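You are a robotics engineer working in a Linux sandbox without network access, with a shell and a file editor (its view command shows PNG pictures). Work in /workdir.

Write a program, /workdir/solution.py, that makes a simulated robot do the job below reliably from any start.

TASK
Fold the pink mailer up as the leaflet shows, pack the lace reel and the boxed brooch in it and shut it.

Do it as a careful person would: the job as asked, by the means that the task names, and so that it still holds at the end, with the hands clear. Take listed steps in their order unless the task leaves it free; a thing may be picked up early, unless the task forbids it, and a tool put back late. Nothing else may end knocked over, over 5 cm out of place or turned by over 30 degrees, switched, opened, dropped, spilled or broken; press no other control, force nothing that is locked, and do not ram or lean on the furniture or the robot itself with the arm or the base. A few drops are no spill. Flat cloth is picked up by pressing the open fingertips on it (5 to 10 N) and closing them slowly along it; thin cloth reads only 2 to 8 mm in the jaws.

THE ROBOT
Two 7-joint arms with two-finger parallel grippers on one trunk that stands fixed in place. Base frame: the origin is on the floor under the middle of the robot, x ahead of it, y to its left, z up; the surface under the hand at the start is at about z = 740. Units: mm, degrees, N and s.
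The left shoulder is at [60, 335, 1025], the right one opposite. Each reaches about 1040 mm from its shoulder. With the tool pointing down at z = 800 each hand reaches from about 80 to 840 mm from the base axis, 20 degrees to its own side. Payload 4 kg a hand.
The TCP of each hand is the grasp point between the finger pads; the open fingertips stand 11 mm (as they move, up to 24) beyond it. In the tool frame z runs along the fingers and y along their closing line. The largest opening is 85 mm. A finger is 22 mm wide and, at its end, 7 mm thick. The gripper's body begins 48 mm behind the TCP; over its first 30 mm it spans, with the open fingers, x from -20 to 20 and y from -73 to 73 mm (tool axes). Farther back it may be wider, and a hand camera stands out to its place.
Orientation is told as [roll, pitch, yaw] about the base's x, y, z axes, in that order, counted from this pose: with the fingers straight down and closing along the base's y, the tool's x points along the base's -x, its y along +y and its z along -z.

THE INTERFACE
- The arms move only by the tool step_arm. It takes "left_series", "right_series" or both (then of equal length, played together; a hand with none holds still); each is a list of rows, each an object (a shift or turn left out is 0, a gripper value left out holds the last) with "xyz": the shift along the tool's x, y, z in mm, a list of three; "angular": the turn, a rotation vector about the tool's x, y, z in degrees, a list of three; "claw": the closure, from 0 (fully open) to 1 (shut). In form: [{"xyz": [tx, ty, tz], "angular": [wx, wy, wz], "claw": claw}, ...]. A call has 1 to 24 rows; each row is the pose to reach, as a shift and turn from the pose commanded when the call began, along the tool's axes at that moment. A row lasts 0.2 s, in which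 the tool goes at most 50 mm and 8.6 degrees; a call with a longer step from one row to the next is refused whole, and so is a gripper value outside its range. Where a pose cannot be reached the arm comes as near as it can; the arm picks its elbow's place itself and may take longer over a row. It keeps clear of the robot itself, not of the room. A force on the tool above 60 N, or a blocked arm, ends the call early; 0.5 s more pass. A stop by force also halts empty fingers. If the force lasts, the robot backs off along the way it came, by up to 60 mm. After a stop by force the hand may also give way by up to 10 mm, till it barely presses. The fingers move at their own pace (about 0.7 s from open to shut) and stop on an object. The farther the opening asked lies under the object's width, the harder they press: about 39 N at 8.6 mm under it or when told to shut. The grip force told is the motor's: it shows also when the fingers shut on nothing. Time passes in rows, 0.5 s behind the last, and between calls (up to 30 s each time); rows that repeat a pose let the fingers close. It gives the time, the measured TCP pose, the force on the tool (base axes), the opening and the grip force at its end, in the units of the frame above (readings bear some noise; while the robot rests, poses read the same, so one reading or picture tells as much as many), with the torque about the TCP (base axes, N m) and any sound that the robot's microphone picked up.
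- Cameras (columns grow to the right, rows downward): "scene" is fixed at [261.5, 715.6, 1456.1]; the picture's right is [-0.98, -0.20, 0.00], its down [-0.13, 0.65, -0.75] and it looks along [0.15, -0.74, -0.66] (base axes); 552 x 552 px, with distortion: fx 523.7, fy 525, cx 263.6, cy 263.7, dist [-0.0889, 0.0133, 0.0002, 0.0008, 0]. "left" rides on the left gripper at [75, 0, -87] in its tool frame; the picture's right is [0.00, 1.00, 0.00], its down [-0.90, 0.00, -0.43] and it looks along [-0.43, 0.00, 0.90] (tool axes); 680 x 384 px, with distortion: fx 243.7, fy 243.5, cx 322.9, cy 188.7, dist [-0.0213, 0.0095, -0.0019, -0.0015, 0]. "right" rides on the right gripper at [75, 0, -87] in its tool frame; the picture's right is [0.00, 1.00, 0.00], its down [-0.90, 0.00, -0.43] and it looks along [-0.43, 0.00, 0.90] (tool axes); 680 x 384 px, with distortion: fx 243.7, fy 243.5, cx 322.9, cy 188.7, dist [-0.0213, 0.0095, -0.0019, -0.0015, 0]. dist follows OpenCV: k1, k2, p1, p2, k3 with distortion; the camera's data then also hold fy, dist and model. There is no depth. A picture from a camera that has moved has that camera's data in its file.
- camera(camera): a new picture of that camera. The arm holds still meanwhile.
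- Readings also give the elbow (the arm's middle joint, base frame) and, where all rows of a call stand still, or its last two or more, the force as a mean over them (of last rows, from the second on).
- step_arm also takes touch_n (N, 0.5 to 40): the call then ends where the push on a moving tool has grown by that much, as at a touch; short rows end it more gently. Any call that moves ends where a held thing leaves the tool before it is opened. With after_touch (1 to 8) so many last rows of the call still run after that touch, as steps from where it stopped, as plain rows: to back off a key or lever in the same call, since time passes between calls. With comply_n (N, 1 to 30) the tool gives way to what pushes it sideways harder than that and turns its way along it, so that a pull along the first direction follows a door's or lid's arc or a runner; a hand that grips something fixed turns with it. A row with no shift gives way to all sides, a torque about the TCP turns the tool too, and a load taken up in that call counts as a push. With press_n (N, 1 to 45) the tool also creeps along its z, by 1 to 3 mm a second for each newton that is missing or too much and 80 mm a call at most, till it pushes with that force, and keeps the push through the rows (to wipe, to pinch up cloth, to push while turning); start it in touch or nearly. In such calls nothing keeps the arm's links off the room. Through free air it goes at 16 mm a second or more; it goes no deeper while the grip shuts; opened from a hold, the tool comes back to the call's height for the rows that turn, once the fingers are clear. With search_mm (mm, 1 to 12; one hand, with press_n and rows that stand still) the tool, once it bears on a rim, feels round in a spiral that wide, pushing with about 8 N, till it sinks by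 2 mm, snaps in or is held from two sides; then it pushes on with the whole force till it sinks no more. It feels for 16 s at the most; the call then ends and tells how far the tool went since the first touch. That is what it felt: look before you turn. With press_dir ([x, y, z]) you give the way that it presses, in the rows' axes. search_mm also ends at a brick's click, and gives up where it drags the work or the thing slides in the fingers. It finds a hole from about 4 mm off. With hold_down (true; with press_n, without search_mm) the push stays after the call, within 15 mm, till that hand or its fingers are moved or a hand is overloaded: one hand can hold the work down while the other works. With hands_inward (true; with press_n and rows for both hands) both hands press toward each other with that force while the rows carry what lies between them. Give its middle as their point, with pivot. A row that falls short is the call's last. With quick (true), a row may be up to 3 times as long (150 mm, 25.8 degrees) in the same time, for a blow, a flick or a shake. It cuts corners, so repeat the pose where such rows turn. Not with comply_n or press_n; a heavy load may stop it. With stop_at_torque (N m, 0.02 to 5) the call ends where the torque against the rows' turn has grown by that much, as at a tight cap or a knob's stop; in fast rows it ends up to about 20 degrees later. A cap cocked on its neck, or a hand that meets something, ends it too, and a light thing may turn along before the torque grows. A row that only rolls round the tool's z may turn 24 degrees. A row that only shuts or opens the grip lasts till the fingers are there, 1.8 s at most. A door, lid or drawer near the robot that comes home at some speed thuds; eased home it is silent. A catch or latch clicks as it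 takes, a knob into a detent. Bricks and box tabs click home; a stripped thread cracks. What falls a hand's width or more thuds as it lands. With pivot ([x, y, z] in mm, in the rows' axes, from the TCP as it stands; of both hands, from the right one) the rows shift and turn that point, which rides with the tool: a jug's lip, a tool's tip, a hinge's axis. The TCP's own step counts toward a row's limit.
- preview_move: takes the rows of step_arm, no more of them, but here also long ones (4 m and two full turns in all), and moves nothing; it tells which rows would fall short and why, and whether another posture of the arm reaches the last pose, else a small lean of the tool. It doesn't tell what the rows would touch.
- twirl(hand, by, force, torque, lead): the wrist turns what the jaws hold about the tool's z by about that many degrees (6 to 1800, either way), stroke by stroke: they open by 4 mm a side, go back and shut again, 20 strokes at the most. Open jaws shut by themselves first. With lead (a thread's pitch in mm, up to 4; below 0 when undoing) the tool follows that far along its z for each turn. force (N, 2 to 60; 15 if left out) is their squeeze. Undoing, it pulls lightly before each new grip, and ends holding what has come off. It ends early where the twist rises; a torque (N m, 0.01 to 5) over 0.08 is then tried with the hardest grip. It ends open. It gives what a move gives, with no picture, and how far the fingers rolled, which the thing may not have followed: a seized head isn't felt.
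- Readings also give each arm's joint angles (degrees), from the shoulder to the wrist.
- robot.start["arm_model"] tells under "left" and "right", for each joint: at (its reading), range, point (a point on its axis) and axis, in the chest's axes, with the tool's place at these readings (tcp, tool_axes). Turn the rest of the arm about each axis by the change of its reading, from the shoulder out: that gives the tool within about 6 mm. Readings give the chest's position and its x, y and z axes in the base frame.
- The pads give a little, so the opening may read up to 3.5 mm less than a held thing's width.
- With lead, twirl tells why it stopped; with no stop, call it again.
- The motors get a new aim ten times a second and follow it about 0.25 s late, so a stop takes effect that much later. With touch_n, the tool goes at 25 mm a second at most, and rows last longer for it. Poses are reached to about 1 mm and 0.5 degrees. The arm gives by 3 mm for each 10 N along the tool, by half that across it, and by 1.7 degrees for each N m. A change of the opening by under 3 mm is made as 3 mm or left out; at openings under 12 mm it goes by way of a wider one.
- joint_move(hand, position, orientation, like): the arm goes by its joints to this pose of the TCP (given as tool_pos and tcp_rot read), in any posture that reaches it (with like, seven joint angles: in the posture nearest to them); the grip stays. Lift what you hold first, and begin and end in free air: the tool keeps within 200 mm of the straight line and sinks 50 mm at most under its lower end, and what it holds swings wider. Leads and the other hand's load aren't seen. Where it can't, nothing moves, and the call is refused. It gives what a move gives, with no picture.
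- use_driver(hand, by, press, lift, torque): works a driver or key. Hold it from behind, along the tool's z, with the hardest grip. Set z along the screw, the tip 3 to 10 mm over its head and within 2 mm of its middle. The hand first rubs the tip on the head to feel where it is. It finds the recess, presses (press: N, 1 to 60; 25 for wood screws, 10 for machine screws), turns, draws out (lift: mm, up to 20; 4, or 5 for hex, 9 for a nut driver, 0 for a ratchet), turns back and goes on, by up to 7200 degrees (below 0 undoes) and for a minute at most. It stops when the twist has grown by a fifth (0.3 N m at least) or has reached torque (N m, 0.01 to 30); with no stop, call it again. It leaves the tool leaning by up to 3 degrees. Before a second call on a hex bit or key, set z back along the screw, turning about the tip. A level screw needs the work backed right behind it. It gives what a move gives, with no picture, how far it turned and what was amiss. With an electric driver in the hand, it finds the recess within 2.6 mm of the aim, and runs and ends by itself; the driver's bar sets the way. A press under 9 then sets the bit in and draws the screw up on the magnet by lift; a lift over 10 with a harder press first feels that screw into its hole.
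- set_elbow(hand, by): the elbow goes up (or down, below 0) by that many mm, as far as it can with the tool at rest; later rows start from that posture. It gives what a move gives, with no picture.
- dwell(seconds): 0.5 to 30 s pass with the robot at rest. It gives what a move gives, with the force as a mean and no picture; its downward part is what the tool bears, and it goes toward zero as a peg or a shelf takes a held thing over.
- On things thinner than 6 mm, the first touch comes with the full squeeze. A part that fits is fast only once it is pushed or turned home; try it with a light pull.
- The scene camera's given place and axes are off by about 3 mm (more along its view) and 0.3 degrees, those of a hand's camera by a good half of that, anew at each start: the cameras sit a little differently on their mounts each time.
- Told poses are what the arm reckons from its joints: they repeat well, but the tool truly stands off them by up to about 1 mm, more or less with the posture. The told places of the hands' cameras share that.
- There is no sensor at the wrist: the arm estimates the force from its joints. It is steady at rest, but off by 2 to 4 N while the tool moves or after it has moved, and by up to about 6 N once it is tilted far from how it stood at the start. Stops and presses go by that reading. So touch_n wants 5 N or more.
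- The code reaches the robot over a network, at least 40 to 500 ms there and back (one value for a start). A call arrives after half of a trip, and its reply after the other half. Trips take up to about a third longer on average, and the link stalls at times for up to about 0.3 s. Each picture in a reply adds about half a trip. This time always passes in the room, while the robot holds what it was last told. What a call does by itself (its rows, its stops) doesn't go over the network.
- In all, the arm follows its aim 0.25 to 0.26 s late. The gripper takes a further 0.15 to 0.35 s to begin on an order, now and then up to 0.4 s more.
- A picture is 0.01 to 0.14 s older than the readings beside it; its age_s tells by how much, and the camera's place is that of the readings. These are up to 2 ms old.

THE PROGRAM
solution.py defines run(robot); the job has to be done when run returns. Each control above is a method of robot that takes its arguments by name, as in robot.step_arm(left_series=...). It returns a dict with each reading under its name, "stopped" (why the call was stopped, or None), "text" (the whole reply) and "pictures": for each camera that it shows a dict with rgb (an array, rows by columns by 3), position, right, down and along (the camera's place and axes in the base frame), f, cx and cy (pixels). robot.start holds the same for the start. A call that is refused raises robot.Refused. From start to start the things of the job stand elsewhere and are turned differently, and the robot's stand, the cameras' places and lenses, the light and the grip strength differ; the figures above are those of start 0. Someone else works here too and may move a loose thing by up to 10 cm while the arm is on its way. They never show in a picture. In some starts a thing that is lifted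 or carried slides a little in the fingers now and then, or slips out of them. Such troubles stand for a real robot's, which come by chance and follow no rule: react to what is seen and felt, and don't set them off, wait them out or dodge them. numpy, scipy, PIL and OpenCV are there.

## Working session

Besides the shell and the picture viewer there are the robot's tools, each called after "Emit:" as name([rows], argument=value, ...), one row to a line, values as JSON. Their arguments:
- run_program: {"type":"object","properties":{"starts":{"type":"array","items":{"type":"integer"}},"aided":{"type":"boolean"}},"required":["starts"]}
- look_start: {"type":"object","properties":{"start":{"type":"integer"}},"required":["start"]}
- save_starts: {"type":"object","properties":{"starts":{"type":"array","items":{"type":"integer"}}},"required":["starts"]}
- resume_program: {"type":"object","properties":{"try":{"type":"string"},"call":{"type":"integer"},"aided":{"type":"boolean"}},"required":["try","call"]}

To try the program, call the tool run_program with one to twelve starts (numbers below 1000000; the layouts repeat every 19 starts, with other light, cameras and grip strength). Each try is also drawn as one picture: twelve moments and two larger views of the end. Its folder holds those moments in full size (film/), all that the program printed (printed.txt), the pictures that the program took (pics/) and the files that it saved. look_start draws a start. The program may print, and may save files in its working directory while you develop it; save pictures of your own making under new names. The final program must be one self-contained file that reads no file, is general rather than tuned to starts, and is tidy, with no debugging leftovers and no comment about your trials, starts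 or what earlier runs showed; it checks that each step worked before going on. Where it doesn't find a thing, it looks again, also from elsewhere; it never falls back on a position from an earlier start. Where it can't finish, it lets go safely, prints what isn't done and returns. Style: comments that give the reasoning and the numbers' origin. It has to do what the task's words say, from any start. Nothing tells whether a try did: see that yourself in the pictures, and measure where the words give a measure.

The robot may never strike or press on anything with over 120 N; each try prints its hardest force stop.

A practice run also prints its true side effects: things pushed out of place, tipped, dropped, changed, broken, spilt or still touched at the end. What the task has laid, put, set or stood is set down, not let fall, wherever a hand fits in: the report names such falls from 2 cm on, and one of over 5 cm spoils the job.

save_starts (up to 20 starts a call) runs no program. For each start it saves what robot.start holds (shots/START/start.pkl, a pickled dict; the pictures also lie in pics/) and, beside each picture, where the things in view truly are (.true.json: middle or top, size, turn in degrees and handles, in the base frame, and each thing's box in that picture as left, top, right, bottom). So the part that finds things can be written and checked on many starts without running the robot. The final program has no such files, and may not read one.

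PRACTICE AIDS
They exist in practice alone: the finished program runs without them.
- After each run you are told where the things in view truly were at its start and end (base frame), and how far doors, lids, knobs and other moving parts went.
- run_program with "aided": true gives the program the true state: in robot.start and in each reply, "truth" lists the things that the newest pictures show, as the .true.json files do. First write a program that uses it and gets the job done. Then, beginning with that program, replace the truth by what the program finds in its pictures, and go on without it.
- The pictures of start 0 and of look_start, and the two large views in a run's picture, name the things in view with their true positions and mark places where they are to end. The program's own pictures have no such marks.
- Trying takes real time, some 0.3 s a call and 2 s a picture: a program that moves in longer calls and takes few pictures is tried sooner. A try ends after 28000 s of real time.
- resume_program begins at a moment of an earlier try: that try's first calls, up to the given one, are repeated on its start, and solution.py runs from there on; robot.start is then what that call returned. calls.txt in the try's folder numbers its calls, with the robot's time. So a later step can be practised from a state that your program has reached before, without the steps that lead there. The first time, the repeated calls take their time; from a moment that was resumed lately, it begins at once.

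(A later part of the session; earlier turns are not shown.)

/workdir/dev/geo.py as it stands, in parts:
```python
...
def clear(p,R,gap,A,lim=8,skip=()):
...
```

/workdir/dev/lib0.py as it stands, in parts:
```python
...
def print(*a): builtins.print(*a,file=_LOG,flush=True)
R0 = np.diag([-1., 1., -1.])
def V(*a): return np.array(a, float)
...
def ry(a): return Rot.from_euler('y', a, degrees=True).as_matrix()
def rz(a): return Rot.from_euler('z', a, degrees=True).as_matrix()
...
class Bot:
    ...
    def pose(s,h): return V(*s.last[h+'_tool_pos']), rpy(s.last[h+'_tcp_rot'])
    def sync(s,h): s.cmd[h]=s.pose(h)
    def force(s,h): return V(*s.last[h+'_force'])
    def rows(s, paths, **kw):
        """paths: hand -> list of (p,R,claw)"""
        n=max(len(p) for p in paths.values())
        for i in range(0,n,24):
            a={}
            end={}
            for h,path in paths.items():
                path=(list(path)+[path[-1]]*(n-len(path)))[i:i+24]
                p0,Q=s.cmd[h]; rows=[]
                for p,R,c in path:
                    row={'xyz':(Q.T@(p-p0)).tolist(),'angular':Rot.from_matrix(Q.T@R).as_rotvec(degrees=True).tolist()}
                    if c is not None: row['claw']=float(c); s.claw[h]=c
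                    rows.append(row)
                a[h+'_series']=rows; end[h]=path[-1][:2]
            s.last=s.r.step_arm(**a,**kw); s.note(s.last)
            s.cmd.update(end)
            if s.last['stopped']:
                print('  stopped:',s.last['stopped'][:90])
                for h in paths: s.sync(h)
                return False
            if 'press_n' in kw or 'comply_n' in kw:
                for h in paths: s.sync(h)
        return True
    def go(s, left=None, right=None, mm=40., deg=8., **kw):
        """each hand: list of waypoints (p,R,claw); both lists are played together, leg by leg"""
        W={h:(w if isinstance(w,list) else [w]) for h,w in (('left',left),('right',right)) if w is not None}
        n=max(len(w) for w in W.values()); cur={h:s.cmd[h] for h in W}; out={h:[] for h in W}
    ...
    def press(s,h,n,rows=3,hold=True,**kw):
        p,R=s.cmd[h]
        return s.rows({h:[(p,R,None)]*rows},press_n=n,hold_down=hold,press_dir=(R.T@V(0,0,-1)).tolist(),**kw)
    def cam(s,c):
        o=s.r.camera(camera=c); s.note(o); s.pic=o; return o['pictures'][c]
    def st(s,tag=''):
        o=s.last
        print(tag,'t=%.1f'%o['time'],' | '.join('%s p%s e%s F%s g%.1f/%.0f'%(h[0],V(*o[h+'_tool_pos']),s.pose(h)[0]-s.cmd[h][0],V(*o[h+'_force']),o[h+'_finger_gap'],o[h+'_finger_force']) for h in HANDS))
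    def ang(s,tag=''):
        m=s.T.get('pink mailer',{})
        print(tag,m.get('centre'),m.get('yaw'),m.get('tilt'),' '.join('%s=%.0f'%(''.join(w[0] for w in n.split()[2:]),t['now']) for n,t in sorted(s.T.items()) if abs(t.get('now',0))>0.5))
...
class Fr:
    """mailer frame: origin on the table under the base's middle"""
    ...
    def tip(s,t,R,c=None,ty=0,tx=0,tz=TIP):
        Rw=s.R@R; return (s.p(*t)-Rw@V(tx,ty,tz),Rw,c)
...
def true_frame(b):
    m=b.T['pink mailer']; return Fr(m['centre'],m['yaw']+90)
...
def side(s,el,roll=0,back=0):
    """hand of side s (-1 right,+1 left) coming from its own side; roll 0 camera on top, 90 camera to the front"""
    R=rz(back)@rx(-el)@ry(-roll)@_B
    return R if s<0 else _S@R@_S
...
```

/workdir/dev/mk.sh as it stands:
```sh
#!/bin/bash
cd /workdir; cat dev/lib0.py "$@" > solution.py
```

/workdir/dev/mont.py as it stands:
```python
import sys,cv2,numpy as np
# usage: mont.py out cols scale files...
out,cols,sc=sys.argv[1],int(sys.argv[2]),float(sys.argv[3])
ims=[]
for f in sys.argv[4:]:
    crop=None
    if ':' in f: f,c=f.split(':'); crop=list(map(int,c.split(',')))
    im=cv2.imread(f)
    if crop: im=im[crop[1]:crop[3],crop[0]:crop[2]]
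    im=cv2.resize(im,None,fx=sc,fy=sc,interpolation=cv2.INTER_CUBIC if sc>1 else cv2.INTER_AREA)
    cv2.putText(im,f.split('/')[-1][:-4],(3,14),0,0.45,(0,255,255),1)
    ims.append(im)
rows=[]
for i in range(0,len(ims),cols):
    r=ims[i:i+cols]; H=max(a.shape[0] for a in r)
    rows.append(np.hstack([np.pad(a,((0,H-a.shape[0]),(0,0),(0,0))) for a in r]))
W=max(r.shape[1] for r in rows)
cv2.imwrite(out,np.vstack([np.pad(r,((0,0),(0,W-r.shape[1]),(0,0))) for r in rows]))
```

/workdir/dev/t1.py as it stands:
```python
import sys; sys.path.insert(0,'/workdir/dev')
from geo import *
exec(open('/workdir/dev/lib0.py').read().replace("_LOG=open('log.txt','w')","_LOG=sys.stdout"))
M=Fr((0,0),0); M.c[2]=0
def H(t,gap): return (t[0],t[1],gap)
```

```bash
cd /workdir
python3 - <<'E'
import re
s=open('dev/lib0.py').read()
s=s.replace("""            if 'press_n' in kw or 'comply_n' in kw:
                for h in paths: s.sync(h)
""","""            if 'press_n' in kw or 'comply_n' in kw:
                for h in paths: s.sync(h)
            for h in paths:
                e=s.pose(h)[0]-s.cmd[h][0]
                if np.linalg.norm(e)>20: print('  OFF',h,e,s.last['text'][:300],s.last[h+'_joint angles']); raise RuntimeError('off')
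""")
open('dev/lib0.py','w').write(s)
E
cat > dev/e7.py <<'E'
def carry(b,M,M2):
    def at(F,s,c,z): return F.tip((s*(64+c),s*(135+c),z),R0,1)
    b.go(left=[at(M,1,9,40),at(M,1,9,4)],right=[at(M,-1,9,40),at(M,-1,9,4)])
    b.go(left=[at(M,1,9,-.5),at(M,1,1.5,-.5)],right=[at(M,-1,9,-.5),at(M,-1,1.5,-.5)],mm=8); b.st('in')
    n=max(2,int(abs(M2.yaw-M.yaw)/5)+1,int(np.linalg.norm(M2.c-M.c)/20)+1)
    Fs=[Fr(M.c+(M2.c-M.c)*k/n,M.yaw+(M2.yaw-M.yaw)*k/n) for k in range(1,n+1)]
    b.go(left=[at(F,1,1.5,-.5) for F in Fs]+[at(M2,1,1.5,-.5),at(M2,1,8,0),at(M2,1,8,40)],right=[at(F,-1,1.5,-.5) for F in Fs]+[at(M2,-1,1.5,-.5),at(M2,-1,8,0),at(M2,-1,8,40)]); b.st('out'); b.ang()
def run(robot):
    b=Bot(robot); M=true_frame(b); b.ang()
    M1=Fr((400,0),-25); carry(b,M,M1); b.cam('scene'); b.ang()
    carry(b,true_frame(b),Fr((338,-20),0)); b.cam('scene'); b.ang(); M=true_frame(b)
    RT=ry(-10)@rz(-90)@R0
    T=lambda x,z: M.tip((x,35,z),RT,1,ty=-7)
    RL=side(1,30)
    b.go(right=[T(200,80),T(280,20),T(280,3)],left=[M.tip((-25,110,70),side(1,60),1,tx=-11),M.tip((-25,80,50),RL,1,tx=-11),M.tip((-25,55,6),RL,1,tx=-11)])
    b.press('left',25); b.st('hold'); b.ang()
    b.go(right=[T(278,-1.5),T(266.5,-1.5)],mm=4); b.st('in'); b.ang()
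    def arc(a,r): return T(51.6+r*np.cos(np.radians(a)),r*np.sin(np.radians(a))-0.5)
    b.go(right=[arc(2,214.5),arc(5,214),arc(10,214)],mm=8); b.st('10'); b.ang()
    b.go(right=[arc(a,213) for a in (15,20,25,30)],mm=20); b.st('30'); b.ang()
    b.go(right=[arc(a,212) for a in (35,40,45,50)],mm=20); b.st('50'); b.ang(); b.cam('scene')
    b.go(right=[arc(50,240)],mm=20); b.st('free'); b.ang(); b.cam('scene')
E
dev/mk.sh dev/e7.py
```

```text
(no output)
```

Emit:
run_program(starts=[0], aided=true)

```text
start 0: the program ran to its end; ended at 28 s after 17 calls; force stops 0; side effects: mailer is still touched; picture: runs/013_start0/film.png
truly, at the start (base frame, mm): pink mailer middle [376.0, -24.0, 741.0], turned -91.0 degrees; lace reel middle [366.0, 316.0, 749.0], turned -76.0 degrees; pink mailer inside top [380.0, -24.0, 743.0], turned -91.0 degrees; boxed brooch middle [427.0, -339.0, 749.0], turned 124.0 degrees; pink mailer right back ear middle [455.0, -128.0, 741.0], turned to 0.0 degrees (shut 90.0, open 0.0); pink mailer right inner wall middle [373.0, -208.0, 741.0], turned to -0.0 degrees (shut 90.0, open 0.0); pink mailer right lid wing middle [538.0, -122.0, 741.0], turned to 0.0 degrees (shut 90.0, open 0.0); pink mailer right wall top middle [373.0, -174.0, 741.0], turned to -0.0 degrees (shut 90.0, open 0.0); pink mailer left inner wall middle [379.0, 160.0, 741.0], turned to -0.0 degrees (shut 90.0, open 0.0); pink mailer left wall top middle [378.0, 126.0, 741.0], turned to -0.0 degrees (shut 90.0, open 0.0); pink mailer left back ear middle [459.0, 77.0, 741.0], turned to 0.0 degrees (shut 90.0, open 0.0); pink mailer left outer wall middle [378.0, 91.0, 741.0], turned to -0.0 degrees (shut 90.0, open 0.0); pink mailer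 right outer wall middle [374.0, -139.0, 741.0], turned to -0.0 degrees (shut 90.0, open 0.0); pink mailer left lid wing middle [542.0, 68.0, 741.0], turned to 0.0 degrees (shut 90.0, open 0.0); pink mailer left front ear middle [296.0, 80.0, 741.0], turned to -0.0 degrees (shut 90.0, open 0.0); pink mailer back wall middle [459.0, -26.0, 741.0], turned to -0.0 degrees (shut 90.0, open 0.0)
truly, at the end (base frame, mm): pink mailer middle [338.0, -17.0, 741.0], turned -91.0 degrees; lace reel middle [366.0, 316.0, 749.0], turned -76.0 degrees; pink mailer inside top [342.0, -17.0, 743.0], turned -91.0 degrees; boxed brooch middle [427.0, -339.0, 749.0], turned 124.0 degrees; pink mailer left outer wall middle [339.0, 98.0, 742.0], turned to 0.2 degrees (shut 90.0, open 0.0); pink mailer left front ear middle [258.0, 87.0, 742.0], turned to 0.1 degrees (shut 90.0, open 0.0); pink mailer left wall top middle [340.0, 133.0, 742.0], turned to 0.1 degrees (shut 90.0, open 0.0); pink mailer front wall middle [255.0, -16.0, 742.0], turned to 0.4 degrees (shut 90.0, open 0.0); pink mailer left back ear middle [421.0, 84.0, 742.0], turned to 0.0 degrees (shut 90.0, open 0.0); pink mailer left inner wall middle [340.0, 167.0, 742.0], turned to 0.0 degrees (shut 90.0, open 0.0); pink mailer back wall middle [421.0, -18.0, 742.0], turned to -0.0 degrees (shut 90.0, open 0.0); pink mailer right front ear middle [254.0, -118.0, 742.0], turned to 0.0 degrees (shut 90.0, open 0.0); pink mailer right outer wall middle [336.0, -132.0, 742.0], turned to 0.2 degrees (shut 90.0, open 0.0); pink mailer left lid wing middle [503.0, 76.0, 745.0], turned to 0.1 degrees (shut 90.0, open 0.0); pink mailer lid middle [502.0, -19.0, 745.0], turned to 3.4 degrees (shut 90.0, open 0.0); pink mailer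 tuck flap middle [579.0, -21.0, 749.0], turned to 0.1 degrees (shut 90.0, open 0.0)
truly, parts that move: pink mailer right back ear turns from 90 (shut) to 0 (open) degrees: 0 at the start, 0 to 0 on the way, 0 at the end; pink mailer right inner wall turns from 90 (shut) to 0 (open) degrees: -0 at the start, -0 to -0 on the way, 0 at the end; pink mailer right lid wing turns from 90 (shut) to 0 (open) degrees: 0 at the start, 0 to 0 on the way, 0 at the end; pink mailer right wall top turns from 90 (shut) to 0 (open) degrees: -0 at the start, -0 to -0 on the way, 0 at the end; pink mailer left inner wall turns from 90 (shut) to 0 (open) degrees: -0 at the start, -0 to -0 on the way, 0 at the end; pink mailer left wall top turns from 90 (shut) to 0 (open) degrees: -0 at the start, -0 to 0.1 on the way, 0.1 at the end; pink mailer left back ear turns from 90 (shut) to 0 (open) degrees: 0 at the start, 0 to 0 on the way, 0 at the end; pink mailer left outer wall turns from 90 (shut) to 0 (open) degrees: -0 at the start, -0 to 0.2 on the way, 0.2 at the end
```

```bash
cd /workdir; dev/L
```

```text
/workdir/runs/013_start0
 [376.0, -24.0, 741.0] -91.0 0 
in t=4.0 l p[444.6 111.6 764.5] e[0.7 0.3 1. ] F[0.3 1.6 2.6] g0.0/30 | r p[ 307.3 -159.5  764. ] e[-0.8 -0.2  0.5] F[-0.9 -1.1  0.9] g0.0/28
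out t=6.5 l p[526.6  99.2 803.4] e[ 0.9  0.  -0.6] F[-0.5  0.3 -0.7] g0.0/30 | r p[274.3 -99.9 804.3] e[-0.  -0.7  0.3] F[-0.4  1.   0.7] g0.0/28
 [393.0, 3.0, 742.0] -113.0 0 
 [393.0, 3.0, 742.0] -113.0 0 
in t=9.7 l p[507.8 102.6 764.6] e[ 1.2 -0.5  1.1] F[1.1 1.3 2.2] g0.0/30 | r p[278.7 -97.1 763.8] e[-0.7 -0.   0.3] F[-0.8 -0.2  1.2] g0.0/29
out t=12.2 l p[410.1 123.  803.7] e[ 0.1  0.  -0.3] F[-1.   0.  -1.8] g0.0/30 | r p[ 265.6 -163.2  805. ] e[-0.4 -0.2  1. ] F[-0.5  1.2  0.4] g0.0/28
 [338.0, -17.0, 742.0] -91.0 0 
 [338.0, -17.0, 742.0] -91.0 0 
hold t=18.6 l p[314.2  53.9 764.1] e[0. 0. 0.] F[ 4.8  6.8 24.1] g0.0/29 | r p[621.5  13.1 768.2] e[0.2 0.  0.3] F[0.3 0.4 1.8] g0.0/29
 [338.0, -17.0, 741.0] -91.0 0 
in t=20.5 l p[314.   53.9 764. ] e[-0.2  0.  -0.1] F[ 5.2  6.8 26.6] g0.0/29 | r p[611.2  11.8 764.1] e[ 3.4 -1.5  0.7] F[ 8.  -0.4  1.9] g0.0/28
 [338.0, -17.0, 741.0] -91.0 0 
10 t=22.7 l p[313.8  53.8 764. ] e[-0.4 -0.1 -0.1] F[ 4.9  6.8 26.7] g0.0/28 | r p[606.9  11.7 802.7] e[ 3.3 -1.7  1.2] F[ 5.9 -1.4  0.4] g0.0/28
 [338.0, -17.0, 741.0] -91.0 0 bw=5 l=6 tf=3
30 t=24.4 l p[313.7  53.8 764.1] e[-0.5 -0.1  0. ] F[ 3.8  6.5 24.6] g0.0/29 | r p[578.8  12.3 871.6] e[ 1.4 -1.5  0.7] F[ 2.9 -1.4  1.1] g0.0/28
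 [338.0, -17.0, 741.0] -91.0 0 bw=15 l=19 tf=7
50 t=26.0 l p[313.7  53.8 764.1] e[-0.5 -0.1  0. ] F[ 3.5  5.5 24.1] g0.0/28 | r p[528.7  14.2 926.8] e[-0.5 -0.5  0. ] F[ 0.4 -2.1  1.1] g0.0/29
 [338.0, -17.0, 741.0] -91.0 0 l=3
free t=27.8 l p[313.5  53.7 764.1] e[-0.7 -0.2  0. ] F[ 3.6  5.5 24.4] g0.0/29 | r p[547.2  14.2 947.7] e[ 0.  -0.2 -0.5] F[-0.9 -0.5  1.4] g0.0/28
 [338.0, -17.0, 741.0] -91.0 0 l=3
```

```bash
cd /workdir; cat runs/013_start0/calls.txt | cut -c1-110; cat > dev/g1.py <<'E'
exec(open('/workdir/dev/t1.py').read())
def onwall(th,r,y,R,off=12.5,hx=51.6):
    a=np.radians(th); u=V(np.cos(a),0,np.sin(a)); n=V(-np.sin(a),0,np.cos(a))
    # deepest point of the shut tip touches the outer face
    d=max((R@V(sx*11,sy*7,0))@n for sx in (1,-1) for sy in (1,-1))
    return M.tip(V(hx,y,1.4)+r*u-(1.4+d)*n,R,1)
Lh=M.tip((-25,55,2.8),side(1,30),1,tx=-11)
for th,r,el,roll,back in [(15,190,20,0,10),(20,170,15,10,15),(30,125,10,25,20),(40,90,10,35,20),(50,65,12,45,20),(65,52,15,60,20),(80,48,15,75,15),(95,48,18,90,10),(110,48,22,90,5),(125,48,28,90,0),(137,48,32,90,0),(147,48,35,90,0)]:
    R=side(-1,el,roll,back); t=onwall(th,r,-55,R); A={'bw':th}
    print(th,t[0]+R[:,2]*24,'R:',clear(t[0],R,0,A,6,skip=('bw',)),'| L:',clear(Lh[0],Lh[1],0,A,6,skip=('base',)))
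print(side(-1,10,0,20))
E
python3 dev/g1.py
```

```text
1 2.5 s step_arm
2 4.0 s step_arm
3 6.5 s step_arm
4 6.8 s camera
5 8.2 s step_arm
6 9.7 s step_arm
7 12.2 s step_arm
8 12.6 s camera
9 17.2 s step_arm
10 18.6 s step_arm
11 20.5 s step_arm
12 22.7 s step_arm
13 24.4 s step_arm
14 26.0 s step_arm
15 26.4 s camera
16 27.8 s step_arm
17 28.2 s camera
15 [238.6 -55.   37.7] R: pad-tf -1 | L: pad-table 3
20 [215.9 -55.   47.1] R: pad-l -1, pad-tf -1 | L: pad-table 3
30 [166.2 -55.   52.9] R: pad-l -0, pad-rlw -0, link-rlw -1, palm-rlw 1 | L: pad-table 3
40 [128.7 -55.   49.6] R: pad-l 0, pad-rlw 1, link-rlw -1, palm-rlw -1 | L: pad-table 3
50 [103.  -55.   43.2] R: pad-l 0, pad-rbe 2, pad-rlw 2, link-table 5, link-rbe -1, link-rlw -1, palm-rlw 0 | L: pad-table 3
65 [ 84.7 -55.   43.4] R: pad-l 1, pad-rbe 4, pad-rlw 4, link-table 4, link-rbe -0, link-rlw -0, palm-rlw 5 | L: pad-table 3
80 [ 72.1 -55.   46.5] R: pad-l 2, pad-rbe 4, pad-rlw 4, link-table 5, link-rbe 0, link-rlw 1 | L: pad-table 3
95 [ 59.8 -55.   50.3] R: pad-l 2, pad-rbe 4, pad-rlw 4, link-rbe -0, link-rlw 1, palm-rlw 6 | L: pad-table 3
110 [ 48.1 -55.   51.2] R: pad-l 6, pad-rbe 2, link-rbe -1, link-rlw 4 | L: pad-table 3, link-lbe -1
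125 [ 35.5 -55.   48.7] R: pad-rbe 3, link-rbe -1, link-rlw 5 | L: pad-table 3, link-lbe -1, link-llw 1, palm-llw 1, body-llw 5, cam-llw 3
137 [ 25.5 -55.   43.8] R: pad-rbe 4, link-rbe -0 | L: pad-table 3, link-bw 0, link-l 2, link-lbe -1, link-llw -1, palm-llw -1
147 [ 18.  -55.   37.8] R: pad-rbe 5, link-rbe 4 | L: pad-table 3, pad-l 2, pad-llw -0, link-bw 1, link-l 2, link-lbe -1, link-llw -1, palm-llw -1
[[-0.1  0.9 -0.3]
 [ 0.2  0.3  0.9]
 [ 1.   0.  -0.2]]
```

```bash
cd /workdir
cat >> dev/lib0.py <<'E'
def onwall(M,th,r,y,R,sx=1):
    """shut tip against the outer face of the back (sx=1) or front (-1) wall at angle th"""
    a=np.radians(th); u=V(sx*np.cos(a),0,np.sin(a)); n=V(-sx*np.sin(a),0,np.cos(a))
    d=max((R@V(i*11,j*7,0))@n for i in (1,-1) for j in (1,-1))
    return M.tip(V(sx*51.6,y,1.4)+r*u-(1.4+d)*n,R,1)
def ontop(M,x,y,z,R):
    """lowest corner of shut tip at height z"""
    d=max(-(R@V(i*11,j*7,0))[2] for i in (1,-1) for j in (1,-1))
    return M.tip((x,y,z+d),R,1)
E
cat > dev/e8.py <<'E'
def run(robot):
    b=Bot(robot); b.cam('scene'); M=Fr((338,-17),-1); b.ang()
    RT=ry(-10)@rz(-90)@R0
    T=lambda x,z,R=RT: M.tip((x,35,z),R,1,ty=-7)
    RL=side(1,50,90)
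    b.go(right=[T(200,80),T(280,20),T(280,3)],left=[ontop(M,-12,90,60,side(1,70,90)),ontop(M,-12,55,20,RL),ontop(M,-12,55,5,RL)])
    b.press('left',25); b.st('hold'); b.ang()
    def arc(a,r): return T(51.6+r*np.cos(np.radians(a)),r*np.sin(np.radians(a))-0.5)
    b.go(right=[T(278,-1.5),T(272,-1.5),T(266.5,-1.5),T(266.5,-1.5),arc(2,214.5),arc(5,214),arc(10,214),arc(15,213.5),arc(20,213),arc(25,212),arc(30,210),arc(35,208),arc(40,205.5)],mm=20); b.st('40'); b.ang()
    b.go(right=[arc(45,203),arc(50,200),arc(55,197)],mm=20); b.st('55'); b.ang()
    b.go(right=[arc(55,235)],mm=40); b.st('free'); b.ang(); b.cam('scene')
    R=side(-1,28,0,10)
    b.go(right=[M.tip((250,-110,160),side(-1,70),1),M.tip((235,-110,20),R,1),M.tip((230,-55,14),R,1)]); b.st('under'); b.ang(); b.cam('scene')
    P=[(15,190,20,0,10),(20,170,15,10,20),(30,125,10,25,28),(40,90,10,35,30),(50,65,12,45,30),(65,52,15,60,28),(80,48,15,75,22),(100,48,18,90,12)]
    W=[onwall(M,th,r,-55,side(-1,el,ro,bk)) for th,r,el,ro,bk in P]
    b.go(right=W[:4]); b.st('40'); b.ang()
    b.go(right=W[4:]); b.st('100'); b.ang(); b.cam('scene')
    b.go(right=W[4]); b.st('50'); b.ang()
E
dev/mk.sh dev/e8.py
```

```text
(no output)
```

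Emit:
resume_program(try="runs/013_start0", call=7, aided=true)

```text
start 0: the program ran to its end; ended at 38 s after 13 calls; force stops 0; side effects: mailer is still touched; picture: runs/014_start0/film.png
truly, at the start (base frame, mm): pink mailer middle [376.0, -24.0, 741.0], turned -91.0 degrees; lace reel middle [366.0, 316.0, 749.0], turned -76.0 degrees; pink mailer inside top [380.0, -24.0, 743.0], turned -91.0 degrees; boxed brooch middle [427.0, -339.0, 749.0], turned 124.0 degrees; pink mailer right back ear middle [455.0, -128.0, 741.0], turned to 0.0 degrees (shut 90.0, open 0.0); pink mailer right inner wall middle [373.0, -208.0, 741.0], turned to -0.0 degrees (shut 90.0, open 0.0); pink mailer right lid wing middle [538.0, -122.0, 741.0], turned to 0.0 degrees (shut 90.0, open 0.0); pink mailer right wall top middle [373.0, -174.0, 741.0], turned to -0.0 degrees (shut 90.0, open 0.0); pink mailer left inner wall middle [379.0, 160.0, 741.0], turned to -0.0 degrees (shut 90.0, open 0.0); pink mailer left wall top middle [378.0, 126.0, 741.0], turned to -0.0 degrees (shut 90.0, open 0.0); pink mailer left back ear middle [459.0, 77.0, 741.0], turned to 0.0 degrees (shut 90.0, open 0.0); pink mailer left outer wall middle [378.0, 91.0, 741.0], turned to -0.0 degrees (shut 90.0, open 0.0); pink mailer right outer wall middle [374.0, -139.0, 741.0], turned to -0.0 degrees (shut 90.0, open 0.0); pink mailer left lid wing middle [542.0, 68.0, 741.0], turned to 0.0 degrees (shut 90.0, open 0.0); pink mailer left front ear middle [296.0, 80.0, 741.0], turned to -0.0 degrees (shut 90.0, open 0.0); pink mailer back wall middle [459.0, -26.0, 741.0], turned to -0.0 degrees (shut 90.0, open 0.0)
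truly, at the end (base frame, mm): pink mailer middle [342.0, -16.0, 741.0], turned -88.0 degrees; lace reel middle [366.0, 316.0, 749.0], turned -76.0 degrees; pink mailer inside top [346.0, -16.0, 743.0], turned -88.0 degrees; boxed brooch middle [427.0, -339.0, 749.0], turned 124.0 degrees; pink mailer left outer wall middle [338.0, 99.0, 742.0], turned to 0.1 degrees (shut 90.0, open 0.0); pink mailer right back ear middle [426.0, -116.0, 742.0], turned to 0.3 degrees (shut 90.0, open 0.0); pink mailer right lid wing middle [508.0, -106.0, 749.0], turned to 0.0 degrees (shut 90.0, open 0.0); pink mailer left front ear middle [257.0, 84.0, 742.0], turned to 0.1 degrees (shut 90.0, open 0.0); pink mailer left wall top middle [337.0, 134.0, 742.0], turned to 0.1 degrees (shut 90.0, open 0.0); pink mailer back wall middle [425.0, -13.0, 742.0], turned to 0.0 degrees (shut 90.0, open 0.0); pink mailer left back ear middle [420.0, 89.0, 742.0], turned to 0.2 degrees (shut 90.0, open 0.0); pink mailer front wall middle [259.0, -18.0, 742.0], turned to 0.1 degrees (shut 90.0, open 0.0); pink mailer lid middle [505.0, -11.0, 749.0], turned to 9.0 degrees (shut 90.0, open 0.0); pink mailer left inner wall middle [336.0, 168.0, 742.0], turned to 0.0 degrees (shut 90.0, open 0.0); pink mailer right outer wall middle [345.0, -131.0, 742.0], turned to 0.3 degrees (shut 90.0, open 0.0); pink mailer right wall top middle [346.0, -166.0, 742.0], turned to -0.0 degrees (shut 90.0, open 0.0)
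truly, parts that move: pink mailer right back ear turns from 90 (shut) to 0 (open) degrees: 0 at the start, 0 to 0.3 on the way, 0.3 at the end; pink mailer right inner wall turns from 90 (shut) to 0 (open) degrees: -0 at the start, -0 to -0 on the way, 0 at the end; pink mailer right lid wing turns from 90 (shut) to 0 (open) degrees: 0 at the start, 0 to 0 on the way, 0 at the end; pink mailer right wall top turns from 90 (shut) to 0 (open) degrees: -0 at the start, -0 to -0 on the way, -0 at the end; pink mailer left inner wall turns from 90 (shut) to 0 (open) degrees: -0 at the start, -0 to -0 on the way, 0 at the end; pink mailer left wall top turns from 90 (shut) to 0 (open) degrees: -0 at the start, -0 to 0.1 on the way, 0.1 at the end; pink mailer left back ear turns from 90 (shut) to 0 (open) degrees: 0 at the start, 0 to 0.2 on the way, 0.2 at the end; pink mailer left outer wall turns from 90 (shut) to 0 (open) degrees: -0 at the start, -0 to 0.1 on the way, 0.1 at the end
```

```bash
cd /workdir; dev/L; ls runs/014*/pics
```

```text
/workdir/runs/014_start0
 [338.0, -17.0, 742.0] -91.0 0 
hold t=18.2 l p[327.7  53.5 763.8] e[0. 0. 0.] F[-2.1  5.8 22.9] g0.0/31 | r p[622.   12.  765.7] e[ 0.7 -1.1 -2.2] F[ 0.3 -0.2  2.3] g0.0/28
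 [338.0, -17.0, 741.0] -91.0 0 
40 t=21.8 l p[327.6  53.3 763.7] e[-0.1 -0.2 -0.1] F[-2.2  6.1 26.1] g0.0/30 | r p[550.6  13.6 894.5] e[ 0.3 -0.7 -1.9] F[0.3 0.3 1.4] g0.0/28
 [338.0, -17.0, 741.0] -91.0 0 l=9
55 t=23.3 l p[327.7  53.3 763.7] e[ 0.  -0.2 -0.1] F[-1.9  5.9 26. ] g0.0/31 | r p[506.4  15.1 923.7] e[ 0.5  0.  -2. ] F[-1.4 -0.4  0. ] g0.0/28
 [338.0, -17.0, 741.0] -91.0 0 l=9
free t=24.3 l p[327.7  53.3 763.7] e[ 0.  -0.2 -0.1] F[-1.9  5.6 25.6] g0.0/30 | r p[528.1  14.6 954.9] e[ 0.4 -0.1 -2. ] F[-0.8 -1.4  1.3] g0.0/28
 [338.0, -17.0, 741.0] -91.0 0 l=9
under t=28.4 l p[328.1  53.5 763.7] e[ 0.4  0.  -0.1] F[-1.9  4.9 25.9] g0.0/31 | r p[ 571.9 -101.   763.4] e[ 1.6 -4.1 -1.9] F[ 2.2 -3.1  5.2] g0.0/28
 [341.0, -16.0, 741.0] -89.0 0 l=5
40 t=32.3 l p[328.2  53.5 763.7] e[ 0.5  0.  -0.1] F[-1.1  5.  26.2] g0.0/31 | r p[476.9 -95.5 791.6] e[-0.  -0.6 -2.4] F[-0.3  4.   4. ] g0.0/28
 [342.0, -16.0, 741.0] -88.0 0 l=9
100 t=34.7 l p[328.1  53.5 763.6] e[ 0.4  0.  -0.2] F[-0.7  4.8 25.5] g0.0/31 | r p[397.4 -95.3 796.6] e[ 0.2  0.1 -1.7] F[-0.4  1.6  3.1] g0.0/28
 [342.0, -16.0, 741.0] -88.0 0 l=9
50 t=37.5 l p[328.1  53.4 763.6] e[ 0.4 -0.1 -0.2] F[-0.9  4.9 26.2] g0.0/31 | r p[451.6 -94.4 786.5] e[ 0.4 -0.1 -1.8] F[-1.   3.8  4.1] g0.0/28
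 [342.0, -16.0, 741.0] -88.0 0 l=9
011_scene.json
011_scene.png
019_scene.json
019_scene.png
021_scene.json
021_scene.png
025_scene.json
025_scene.png
```

```bash
cd /workdir; cat runs/014_start0/calls.txt | tail -14; ls runs/014_start0/film; python3 dev/mont.py v/a.png 2 1.6 runs/014_start0/pics/019_scene.png:80,120,420,400 runs/014_start0/pics/021_scene.png:80,120,420,400
```

```text
7 12.2 s step_arm
8 12.6 s camera
9 16.8 s step_arm
10 18.2 s step_arm
11 21.8 s step_arm
12 23.3 s step_arm
13 24.3 s step_arm
14 24.7 s camera
15 28.4 s step_arm
16 28.7 s camera
17 32.3 s step_arm
18 34.7 s step_arm
19 35.1 s camera
20 37.5 s step_arm
00_0s.png
01_6s.png
02_12s.png
03_13s.png
04_18s.png
05_23s.png
06_23s.png
07_25s.png
08_29s.png
09_35s.png
10_35s.png
11_38s.png
```

View /workdir/v/a.png

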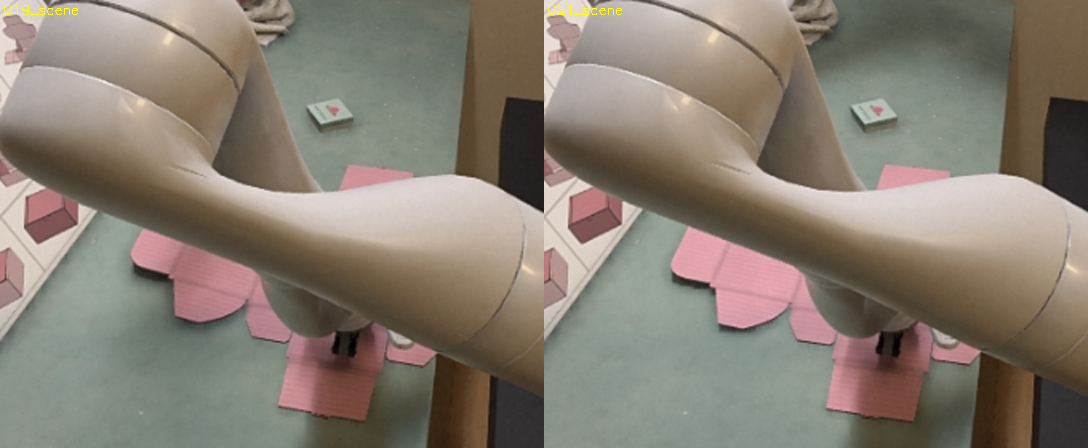

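```bash
cd /workdir; python3 - <<'E'
s=open('dev/e8.py').read()
a=s.index("    RT=ry"); z=s.index("    R=side(-1,28,0,10)")
s=s[:a]+'''    T=lambda x,z,lean=10: M.tip((x,35,z),ry(-lean)@rz(-90)@R0,1,ty=-7)
    b.cmd['right']=(b.cmd['right'][0]+V(0,1,2),b.cmd['right'][1])
    b.cmd['right']=T(280,3)[:2]; b.cmd['right']=(b.cmd['right'][0]+V(0,0,-1),b.cmd['right'][1])
    def arc(a,r): return T(51.6+r*np.cos(np.radians(a)),r*np.sin(np.radians(a))-0.5,10+0.6*a)
    b.go(right=[T(278,-1.5),T(272,-1.5),T(266.5,-1.5),T(266.5,-1.5),arc(2,214.5),arc(5,214),arc(10,214),arc(15,213.5),arc(20,213),arc(25,212),arc(30,210),arc(35,208),arc(40,205.5)],mm=20); b.st('40'); b.ang()
    b.go(right=[arc(45,203),arc(50,200)],mm=20); b.st('50'); b.ang()
    b.go(right=[arc(55,197),arc(60,193)],mm=20); b.st('60'); b.ang()
    b.go(right=[arc(60,235)],mm=40); b.st('free'); b.ang(); b.cam('right'); b.ang()
'''+s[z:]
s=s.replace("b.cam('scene'); M=Fr","M=Fr")
open('dev/e8.py','w').write(s)
E
sed -i "s/^    b.cmd\['right'\]=(b.cmd\['right'\]\[0\]+V(0,1,2).*$/    b.cam('scene')/" dev/e8.py; dev/mk.sh dev/e8.py
```

```text
(no output)
```

Emit:
resume_program(try="runs/014_start0", call=10, aided=true)

```text
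start 0: the program ran to its end; ended at 40 s after 12 calls; force stops 0; side effects: mailer is still touched; picture: runs/015_start0/film.png
truly, at the start (base frame, mm): pink mailer middle [376.0, -24.0, 741.0], turned -91.0 degrees; lace reel middle [366.0, 316.0, 749.0], turned -76.0 degrees; pink mailer inside top [380.0, -24.0, 743.0], turned -91.0 degrees; boxed brooch middle [427.0, -339.0, 749.0], turned 124.0 degrees; pink mailer right back ear middle [455.0, -128.0, 741.0], turned to 0.0 degrees (shut 90.0, open 0.0); pink mailer right inner wall middle [373.0, -208.0, 741.0], turned to -0.0 degrees (shut 90.0, open 0.0); pink mailer right lid wing middle [538.0, -122.0, 741.0], turned to 0.0 degrees (shut 90.0, open 0.0); pink mailer right wall top middle [373.0, -174.0, 741.0], turned to -0.0 degrees (shut 90.0, open 0.0); pink mailer left inner wall middle [379.0, 160.0, 741.0], turned to -0.0 degrees (shut 90.0, open 0.0); pink mailer left wall top middle [378.0, 126.0, 741.0], turned to -0.0 degrees (shut 90.0, open 0.0); pink mailer left back ear middle [459.0, 77.0, 741.0], turned to 0.0 degrees (shut 90.0, open 0.0); pink mailer left outer wall middle [378.0, 91.0, 741.0], turned to -0.0 degrees (shut 90.0, open 0.0); pink mailer right outer wall middle [374.0, -139.0, 741.0], turned to -0.0 degrees (shut 90.0, open 0.0); pink mailer left lid wing middle [542.0, 68.0, 741.0], turned to 0.0 degrees (shut 90.0, open 0.0); pink mailer left front ear middle [296.0, 80.0, 741.0], turned to -0.0 degrees (shut 90.0, open 0.0); pink mailer back wall middle [459.0, -26.0, 741.0], turned to -0.0 degrees (shut 90.0, open 0.0)
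truly, at the end (base frame, mm): pink mailer middle [342.0, -16.0, 741.0], turned -88.0 degrees; lace reel middle [366.0, 316.0, 749.0], turned -76.0 degrees; pink mailer inside top [346.0, -16.0, 743.0], turned -88.0 degrees; boxed brooch middle [427.0, -339.0, 749.0], turned 124.0 degrees; pink mailer left outer wall middle [338.0, 99.0, 742.0], turned to 0.1 degrees (shut 90.0, open 0.0); pink mailer right back ear middle [426.0, -116.0, 742.0], turned to 0.4 degrees (shut 90.0, open 0.0); pink mailer right lid wing middle [508.0, -106.0, 749.0], turned to 0.1 degrees (shut 90.0, open 0.0); pink mailer left front ear middle [257.0, 84.0, 742.0], turned to 0.1 degrees (shut 90.0, open 0.0); pink mailer left wall top middle [337.0, 134.0, 742.0], turned to 0.1 degrees (shut 90.0, open 0.0); pink mailer back wall middle [425.0, -13.0, 742.0], turned to 0.0 degrees (shut 90.0, open 0.0); pink mailer left back ear middle [420.0, 89.0, 742.0], turned to 0.1 degrees (shut 90.0, open 0.0); pink mailer front wall middle [259.0, -18.0, 742.0], turned to 0.1 degrees (shut 90.0, open 0.0); pink mailer lid middle [505.0, -11.0, 749.0], turned to 8.9 degrees (shut 90.0, open 0.0); pink mailer left inner wall middle [336.0, 168.0, 742.0], turned to 0.0 degrees (shut 90.0, open 0.0); pink mailer right outer wall middle [345.0, -131.0, 742.0], turned to 0.2 degrees (shut 90.0, open 0.0); pink mailer right wall top middle [346.0, -166.0, 742.0], turned to 0.0 degrees (shut 90.0, open 0.0)
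truly, parts that move: pink mailer right back ear turns from 90 (shut) to 0 (open) degrees: 0 at the start, 0 to 0.4 on the way, 0.4 at the end; pink mailer right inner wall turns from 90 (shut) to 0 (open) degrees: -0 at the start, -0 to -0 on the way, 0 at the end; pink mailer right lid wing turns from 90 (shut) to 0 (open) degrees: 0 at the start, 0 to 0.1 on the way, 0.1 at the end; pink mailer right wall top turns from 90 (shut) to 0 (open) degrees: -0 at the start, -0 to -0 on the way, 0 at the end; pink mailer left inner wall turns from 90 (shut) to 0 (open) degrees: -0 at the start, -0 to -0 on the way, 0 at the end; pink mailer left wall top turns from 90 (shut) to 0 (open) degrees: -0 at the start, -0 to 0.1 on the way, 0.1 at the end; pink mailer left back ear turns from 90 (shut) to 0 (open) degrees: 0 at the start, 0 to 0.1 on the way, 0.1 at the end; pink mailer left outer wall turns from 90 (shut) to 0 (open) degrees: -0 at the start, -0 to 0.1 on the way, 0.1 at the end
```

```bash
cd /workdir; dev/L; ls runs/015*/pics
```

```text
/workdir/runs/015_start0
 [338.0, -17.0, 741.0] -91.0 0 
40 t=22.3 l p[327.4  53.1 763.6] e[-0.1 -0.3 -0.1] F[-1.5  5.9 25.8] g0.0/31 | r p[540.3  14.2 894.5] e[ 0.3 -0.3 -0.9] F[-0.3 -0.8  3.4] g0.0/28
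 [338.0, -17.0, 741.0] -91.0 0 l=9
50 t=23.6 l p[327.4  53.1 763.6] e[-0.1 -0.3 -0.1] F[-1.5  6.1 25.4] g0.0/30 | r p[509.6  13.9 915.1] e[ 0.9 -1.1 -0.5] F[-0.2 -1.2  2.2] g0.0/28
 [338.0, -17.0, 741.0] -91.0 0 l=9
60 t=25.6 l p[327.4  53.1 763.6] e[-0.1 -0.3 -0.1] F[-1.7  6.2 25.6] g0.0/31 | r p[475.1  15.9 927.3] e[ 0.8  0.3 -1.1] F[-1.1 -1.5  3.5] g0.0/28
 [338.0, -17.0, 741.0] -91.0 0 l=9
free t=27.0 l p[327.4  53.1 763.6] e[-0.1 -0.3 -0.1] F[-1.8  6.  25.8] g0.0/30 | r p[495.7  14.5 963.3] e[ 0.4 -0.8 -1.4] F[-1.5 -0.6  2.2] g0.0/28
 [338.0, -17.0, 741.0] -91.0 0 l=9
 [338.0, -17.0, 741.0] -91.0 0 l=9
under t=31.9 l p[327.9  53.4 763.6] e[ 0.4  0.  -0.1] F[-1.7  5.6 26.8] g0.0/31 | r p[ 572.3 -100.1  763.5] e[ 2.  -3.2 -1.8] F[ 0.9 -1.9  4.5] g0.0/29
 [341.0, -16.0, 741.0] -89.0 0 l=6
40 t=35.0 l p[328.   53.4 763.6] e[ 0.5  0.  -0.1] F[-1.5  5.3 25.9] g0.0/31 | r p[478.  -95.7 792.6] e[ 1.1 -0.8 -1.4] F[-1.1  4.1  4.2] g0.0/29
 [342.0, -16.0, 741.0] -88.0 0 l=9
100 t=37.5 l p[328.   53.3 763.6] e[ 0.5 -0.1 -0.1] F[-1.7  5.4 26. ] g0.0/31 | r p[397.5 -95.9 797.1] e[ 0.3 -0.5 -1.2] F[0.1 2.7 3.5] g0.0/28
 [342.0, -16.0, 741.0] -88.0 0 l=9
50 t=40.1 l p[328.   53.3 763.6] e[ 0.5 -0.1 -0.1] F[-1.8  5.1 25.8] g0.0/31 | r p[451.9 -94.7 787.3] e[ 0.7 -0.4 -1. ] F[-1.3  4.7  3.1] g0.0/28
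 [342.0, -16.0, 741.0] -88.0 0 l=9
015_scene.json
015_scene.png
021_right.json
021_right.png
024_scene.json
024_scene.png
028_scene.json
028_scene.png
```

```bash
cd /workdir; cat > dev/e9.py <<'E'
def run(robot):
    b=Bot(robot); M=Fr((338,-17),-1); b.cam('scene')
    T=lambda x,z,lean=10: M.tip((x,35,z),ry(-lean)@rz(-90)@R0,1,ty=-7)
    b.cmd['right']=(T(280,3)[0]+V(0,0,-1),T(280,3)[1])
    def arc(a,r): return T(51.6+r*np.cos(np.radians(a)),r*np.sin(np.radians(a))-0.5,10+0.6*a)
    def rep(t): b.ang('%s F%s e%s'%(t,b.force('right'),b.pose('right')[0]-b.cmd['right'][0]))
    b.go(right=[T(278,-1.5),T(272,-1.5),T(266.5,-1.5),T(266.5,-1.5),arc(2,214.5),arc(5,214),arc(10,214)],mm=20); rep(10)
    for a,r in ((15,213.5),(20,213),(25,212),(30,210),(35,208),(40,205.5),(45,203)):
        b.go(right=arc(a,r),mm=20); rep(a)
        if a in (20,30): b.cam('right'); b.cam('scene')
    # second pass with the x face
    X=lambda x,z,lean=0: M.tip((x,35,z),ry(-lean)@R0,1,tx=11)
    b.go(right=[arc(45,240),X(285,100),X(280,2)]); rep('x')
    def arx(a,r): return X(51.6+r*np.cos(np.radians(a)),r*np.sin(np.radians(a))-18)
    b.go(right=[X(270,2),X(264,2),arx(10,214),arx(15,213)],mm=12); rep('x15')
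    for a,r in ((25,212),(35,209),(45,205),(55,200),(65,195)):
        b.go(right=arx(a,r),mm=20); rep(a)
    b.go(right=[arx(a,r) for a,r in ((55,200),(45,205),(35,209),(25,214),(20,230))],mm=25); rep('down')
E
dev/mk.sh dev/e9.py
```

```text
(no output)
```

Emit:
resume_program(try="runs/014_start0", call=10, aided=true)

```text
start 0: the program ran to its end; ended at 47 s after 21 calls; force stops 0; side effects: mailer is still touched; picture: runs/016_start0/film.png
truly, at the start (base frame, mm): pink mailer middle [376.0, -24.0, 741.0], turned -91.0 degrees; lace reel middle [366.0, 316.0, 749.0], turned -76.0 degrees; pink mailer inside top [380.0, -24.0, 743.0], turned -91.0 degrees; boxed brooch middle [427.0, -339.0, 749.0], turned 124.0 degrees; pink mailer right back ear middle [455.0, -128.0, 741.0], turned to 0.0 degrees (shut 90.0, open 0.0); pink mailer right inner wall middle [373.0, -208.0, 741.0], turned to -0.0 degrees (shut 90.0, open 0.0); pink mailer right lid wing middle [538.0, -122.0, 741.0], turned to 0.0 degrees (shut 90.0, open 0.0); pink mailer right wall top middle [373.0, -174.0, 741.0], turned to -0.0 degrees (shut 90.0, open 0.0); pink mailer left inner wall middle [379.0, 160.0, 741.0], turned to -0.0 degrees (shut 90.0, open 0.0); pink mailer left wall top middle [378.0, 126.0, 741.0], turned to -0.0 degrees (shut 90.0, open 0.0); pink mailer left back ear middle [459.0, 77.0, 741.0], turned to 0.0 degrees (shut 90.0, open 0.0); pink mailer left outer wall middle [378.0, 91.0, 741.0], turned to -0.0 degrees (shut 90.0, open 0.0); pink mailer right outer wall middle [374.0, -139.0, 741.0], turned to -0.0 degrees (shut 90.0, open 0.0); pink mailer left lid wing middle [542.0, 68.0, 741.0], turned to 0.0 degrees (shut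 90.0, open 0.0); pink mailer left front ear middle [296.0, 80.0, 741.0], turned to -0.0 degrees (shut 90.0, open 0.0); pink mailer back wall middle [459.0, -26.0, 741.0], turned to -0.0 degrees (shut 90.0, open 0.0)
truly, at the end (base frame, mm): pink mailer middle [337.0, -17.0, 741.0], turned -91.0 degrees; lace reel middle [366.0, 316.0, 749.0], turned -76.0 degrees; boxed brooch middle [427.0, -339.0, 749.0], turned 124.0 degrees; pink mailer left outer wall middle [340.0, 98.0, 742.0], turned to 0.1 degrees (shut 90.0, open 0.0); pink mailer tuck flap middle [562.0, -22.0, 806.0], turned to 1.4 degrees (shut 90.0, open 0.0); pink mailer left front ear middle [258.0, 87.0, 742.0], turned to 0.1 degrees (shut 90.0, open 0.0); pink mailer left wall top middle [341.0, 133.0, 742.0], turned to 0.1 degrees (shut 90.0, open 0.0); pink mailer left back ear middle [421.0, 83.0, 742.0], turned to 0.1 degrees (shut 90.0, open 0.0); pink mailer left inner wall middle [342.0, 166.0, 742.0], turned to 0.0 degrees (shut 90.0, open 0.0); pink mailer back wall middle [421.0, -19.0, 742.0], turned to 0.2 degrees (shut 90.0, open 0.0); pink mailer lid middle [495.0, -21.0, 766.0], turned to 29.6 degrees (shut 90.0, open 0.0); pink mailer left lid wing middle [497.0, 74.0, 766.0], turned to 0.0 degrees (shut 90.0, open 0.0); mailer leaflet middle [792.0, -9.0, 873.0], turned -96.0 degrees; pink mailer right lid wing middle [493.0, -116.0, 766.0], turned to 0.0 degrees (shut 90.0, open 0.0); pink mailer right back ear middle [417.0, -122.0, 742.0], turned to 0.1 degrees (shut 90.0, open 0.0); pink mailer right inner wall middle [333.0, -201.0, 742.0], turned to 0.0 degrees (shut 90.0, open 0.0)
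truly, parts that move: pink mailer right back ear turns from 90 (shut) to 0 (open) degrees: 0 at the start, 0 to 0.1 on the way, 0.1 at the end; pink mailer right inner wall turns from 90 (shut) to 0 (open) degrees: -0 at the start, -0 to -0 on the way, 0 at the end; pink mailer right lid wing turns from 90 (shut) to 0 (open) degrees: 0 at the start, 0 to 0 on the way, 0 at the end; pink mailer right wall top turns from 90 (shut) to 0 (open) degrees: -0 at the start, -0 to -0 on the way, 0 at the end; pink mailer left inner wall turns from 90 (shut) to 0 (open) degrees: -0 at the start, -0 to -0 on the way, 0 at the end; pink mailer left wall top turns from 90 (shut) to 0 (open) degrees: -0 at the start, -0 to 0.1 on the way, 0.1 at the end; pink mailer left back ear turns from 90 (shut) to 0 (open) degrees: 0 at the start, 0 to 0.1 on the way, 0.1 at the end; pink mailer left outer wall turns from 90 (shut) to 0 (open) degrees: -0 at the start, -0 to 0.1 on the way, 0.1 at the end
```

```bash
cd /workdir; dev/L; ls runs/016*/pics
```

```text
/workdir/runs/016_start0
10 F[ 6.2 -0.6  0.1] e[ 4.1 -1.9  0.3] [338.0, -17.0, 741.0] -91.0 0 bw=5 l=6 tf=3
15 F[ 5.5 -0.1  1. ] e[ 3.9 -2.   0.5] [338.0, -17.0, 741.0] -91.0 0 bw=7 l=10 tf=5
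20 F[ 6.2 -0.9  2.3] e[ 4.1 -2.  -0. ] [338.0, -17.0, 741.0] -91.0 0 bw=9 l=13 tf=6
25 F[ 6.  -0.8  2.5] e[ 3.8 -2.1  0.5] [338.0, -17.0, 741.0] -91.0 0 bw=11 l=16 tf=8
30 F[ 3.7 -1.5  4.1] e[ 3.3 -2.1  0.5] [338.0, -17.0, 741.0] -91.0 0 bw=9 l=25 tf=9
35 F[-0.6  0.2  3. ] e[ 0.2 -0.6 -1.2] [338.0, -17.0, 741.0] -91.0 0 l=7
40 F[ 0.2 -0.8  2.9] e[ 0.9 -0.9 -1. ] [338.0, -17.0, 741.0] -91.0 0 l=7
45 F[-1.6 -1.1  2.4] e[ 1.  -0.9 -0.9] [338.0, -17.0, 741.0] -91.0 0 l=7
x F[0.  0.2 0.9] e[ 1.  -0.9 -0.2] [338.0, -17.0, 741.0] -91.0 0 l=7
x15 F[5.4 2.  0.6] e[ 3.5 -1.8  1.5] [337.0, -17.0, 741.0] -91.0 0 l=20 tf=2
25 F[ 3.7 -0.2  1.1] e[ 2.8 -1.7  1. ] [337.0, -17.0, 741.0] -91.0 0 bw=5 l=26 tf=4
35 F[3.  0.5 3. ] e[ 2.6 -1.5  0.5] [337.0, -17.0, 741.0] -91.0 0 bw=8 l=35 tf=6
45 F[ 3.2 -0.9  2.3] e[ 1.  -0.3 -0.9] [337.0, -17.0, 741.0] -91.0 0 bw=10 l=46 tf=6
55 F[1.5 1.7 1.8] e[ 0.2 -0.5 -1. ] [337.0, -17.0, 741.0] -91.0 0 bw=13 l=55 tf=6
65 F[ 1.9  0.8 -0.2] e[ 1.   0.1 -0.4] [337.0, -17.0, 741.0] -91.0 0 bw=14 l=66 tf=6
down F[-1.9  0.9  0.6] e[-0.3 -0.5 -1.1] [337.0, -17.0, 741.0] -91.0 0 l=30 tf=1
015_scene.json
015_scene.png
019_right.json
019_right.png
020_scene.json
020_scene.png
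023_right.json
023_right.png
024_scene.json
024_scene.png
```

```bash
cd /workdir
cat > dev/e10.py <<'E'
def run(robot):
    b=Bot(robot); M=Fr((338,-17),-1); b.cam('scene')
    T=lambda x,z,lean=10: M.tip((x,35,z),ry(-lean)@rz(-90)@R0,1,ty=-7)
    b.cmd['right']=(T(280,3)[0]+V(0,0,-1),T(280,3)[1])
    def rep(t): b.ang('%s F%s e%s'%(t,b.force('right'),b.pose('right')[0]-b.cmd['right'][0]))
    X=lambda x,z,lean=8: M.tip((x,35,z),ry(-lean)@R0,1,tx=11)
    b.go(right=[X(285,20),X(280,3)]); rep('x')
    def arc(a,r): return X(51.6+r*np.cos(np.radians(a)),r*np.sin(np.radians(a))-1)
    b.go(right=[X(278,-1.5),X(272,-1.5),X(266.5,-1.5),X(266.5,-1.5),arc(2,214.5),arc(5,214),arc(10,214),arc(15,213.5),arc(20,213),arc(24,212.5)],mm=20); rep('p1')
    b.go(right=[arc(14,214),arc(6,217),X(278,8),X(278,0)],mm=25); rep('down')
    b.go(right=[X(266,0),arc(5,212),arc(12,210),arc(18,208.5)],mm=20); rep('p2')
    b.go(right=[arc(12,211),arc(6,216),X(282,8),X(285,40)],mm=25); rep('down')
    R=side(-1,50,0,0)
    b.go(right=[ontop(M,262,-60,70,side(-1,80,50)),ontop(M,245,-95,25,R),ontop(M,245,-90,0,R)]); rep('side'); b.cam('right'); b.cam('scene')
    b.go(right=[ontop(M,245,-66,0,R),ontop(M,242,-60,12,side(-1,42)),ontop(M,238,-58,24,side(-1,30,0,5))],mm=15); rep('under')
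    P=[(15,190,20,0,10),(20,170,15,10,20),(30,125,10,25,28),(40,90,10,35,30),(50,65,12,45,30),(65,52,15,60,28),(80,48,15,75,22),(100,48,18,90,12)]
    W=[onwall(M,th,r,-55,side(-1,el,ro,bk)) for th,r,el,ro,bk in P]
    b.go(right=W[:2]); rep('20')
    b.go(right=W[2:4]); rep('40')
    b.go(right=W[4:6]); rep('65')
    b.go(right=W[6:]); rep('100'); b.cam('scene')
    b.go(right=W[4]); rep('50')
E
dev/mk.sh dev/e10.py
```

```text
(no output)
```

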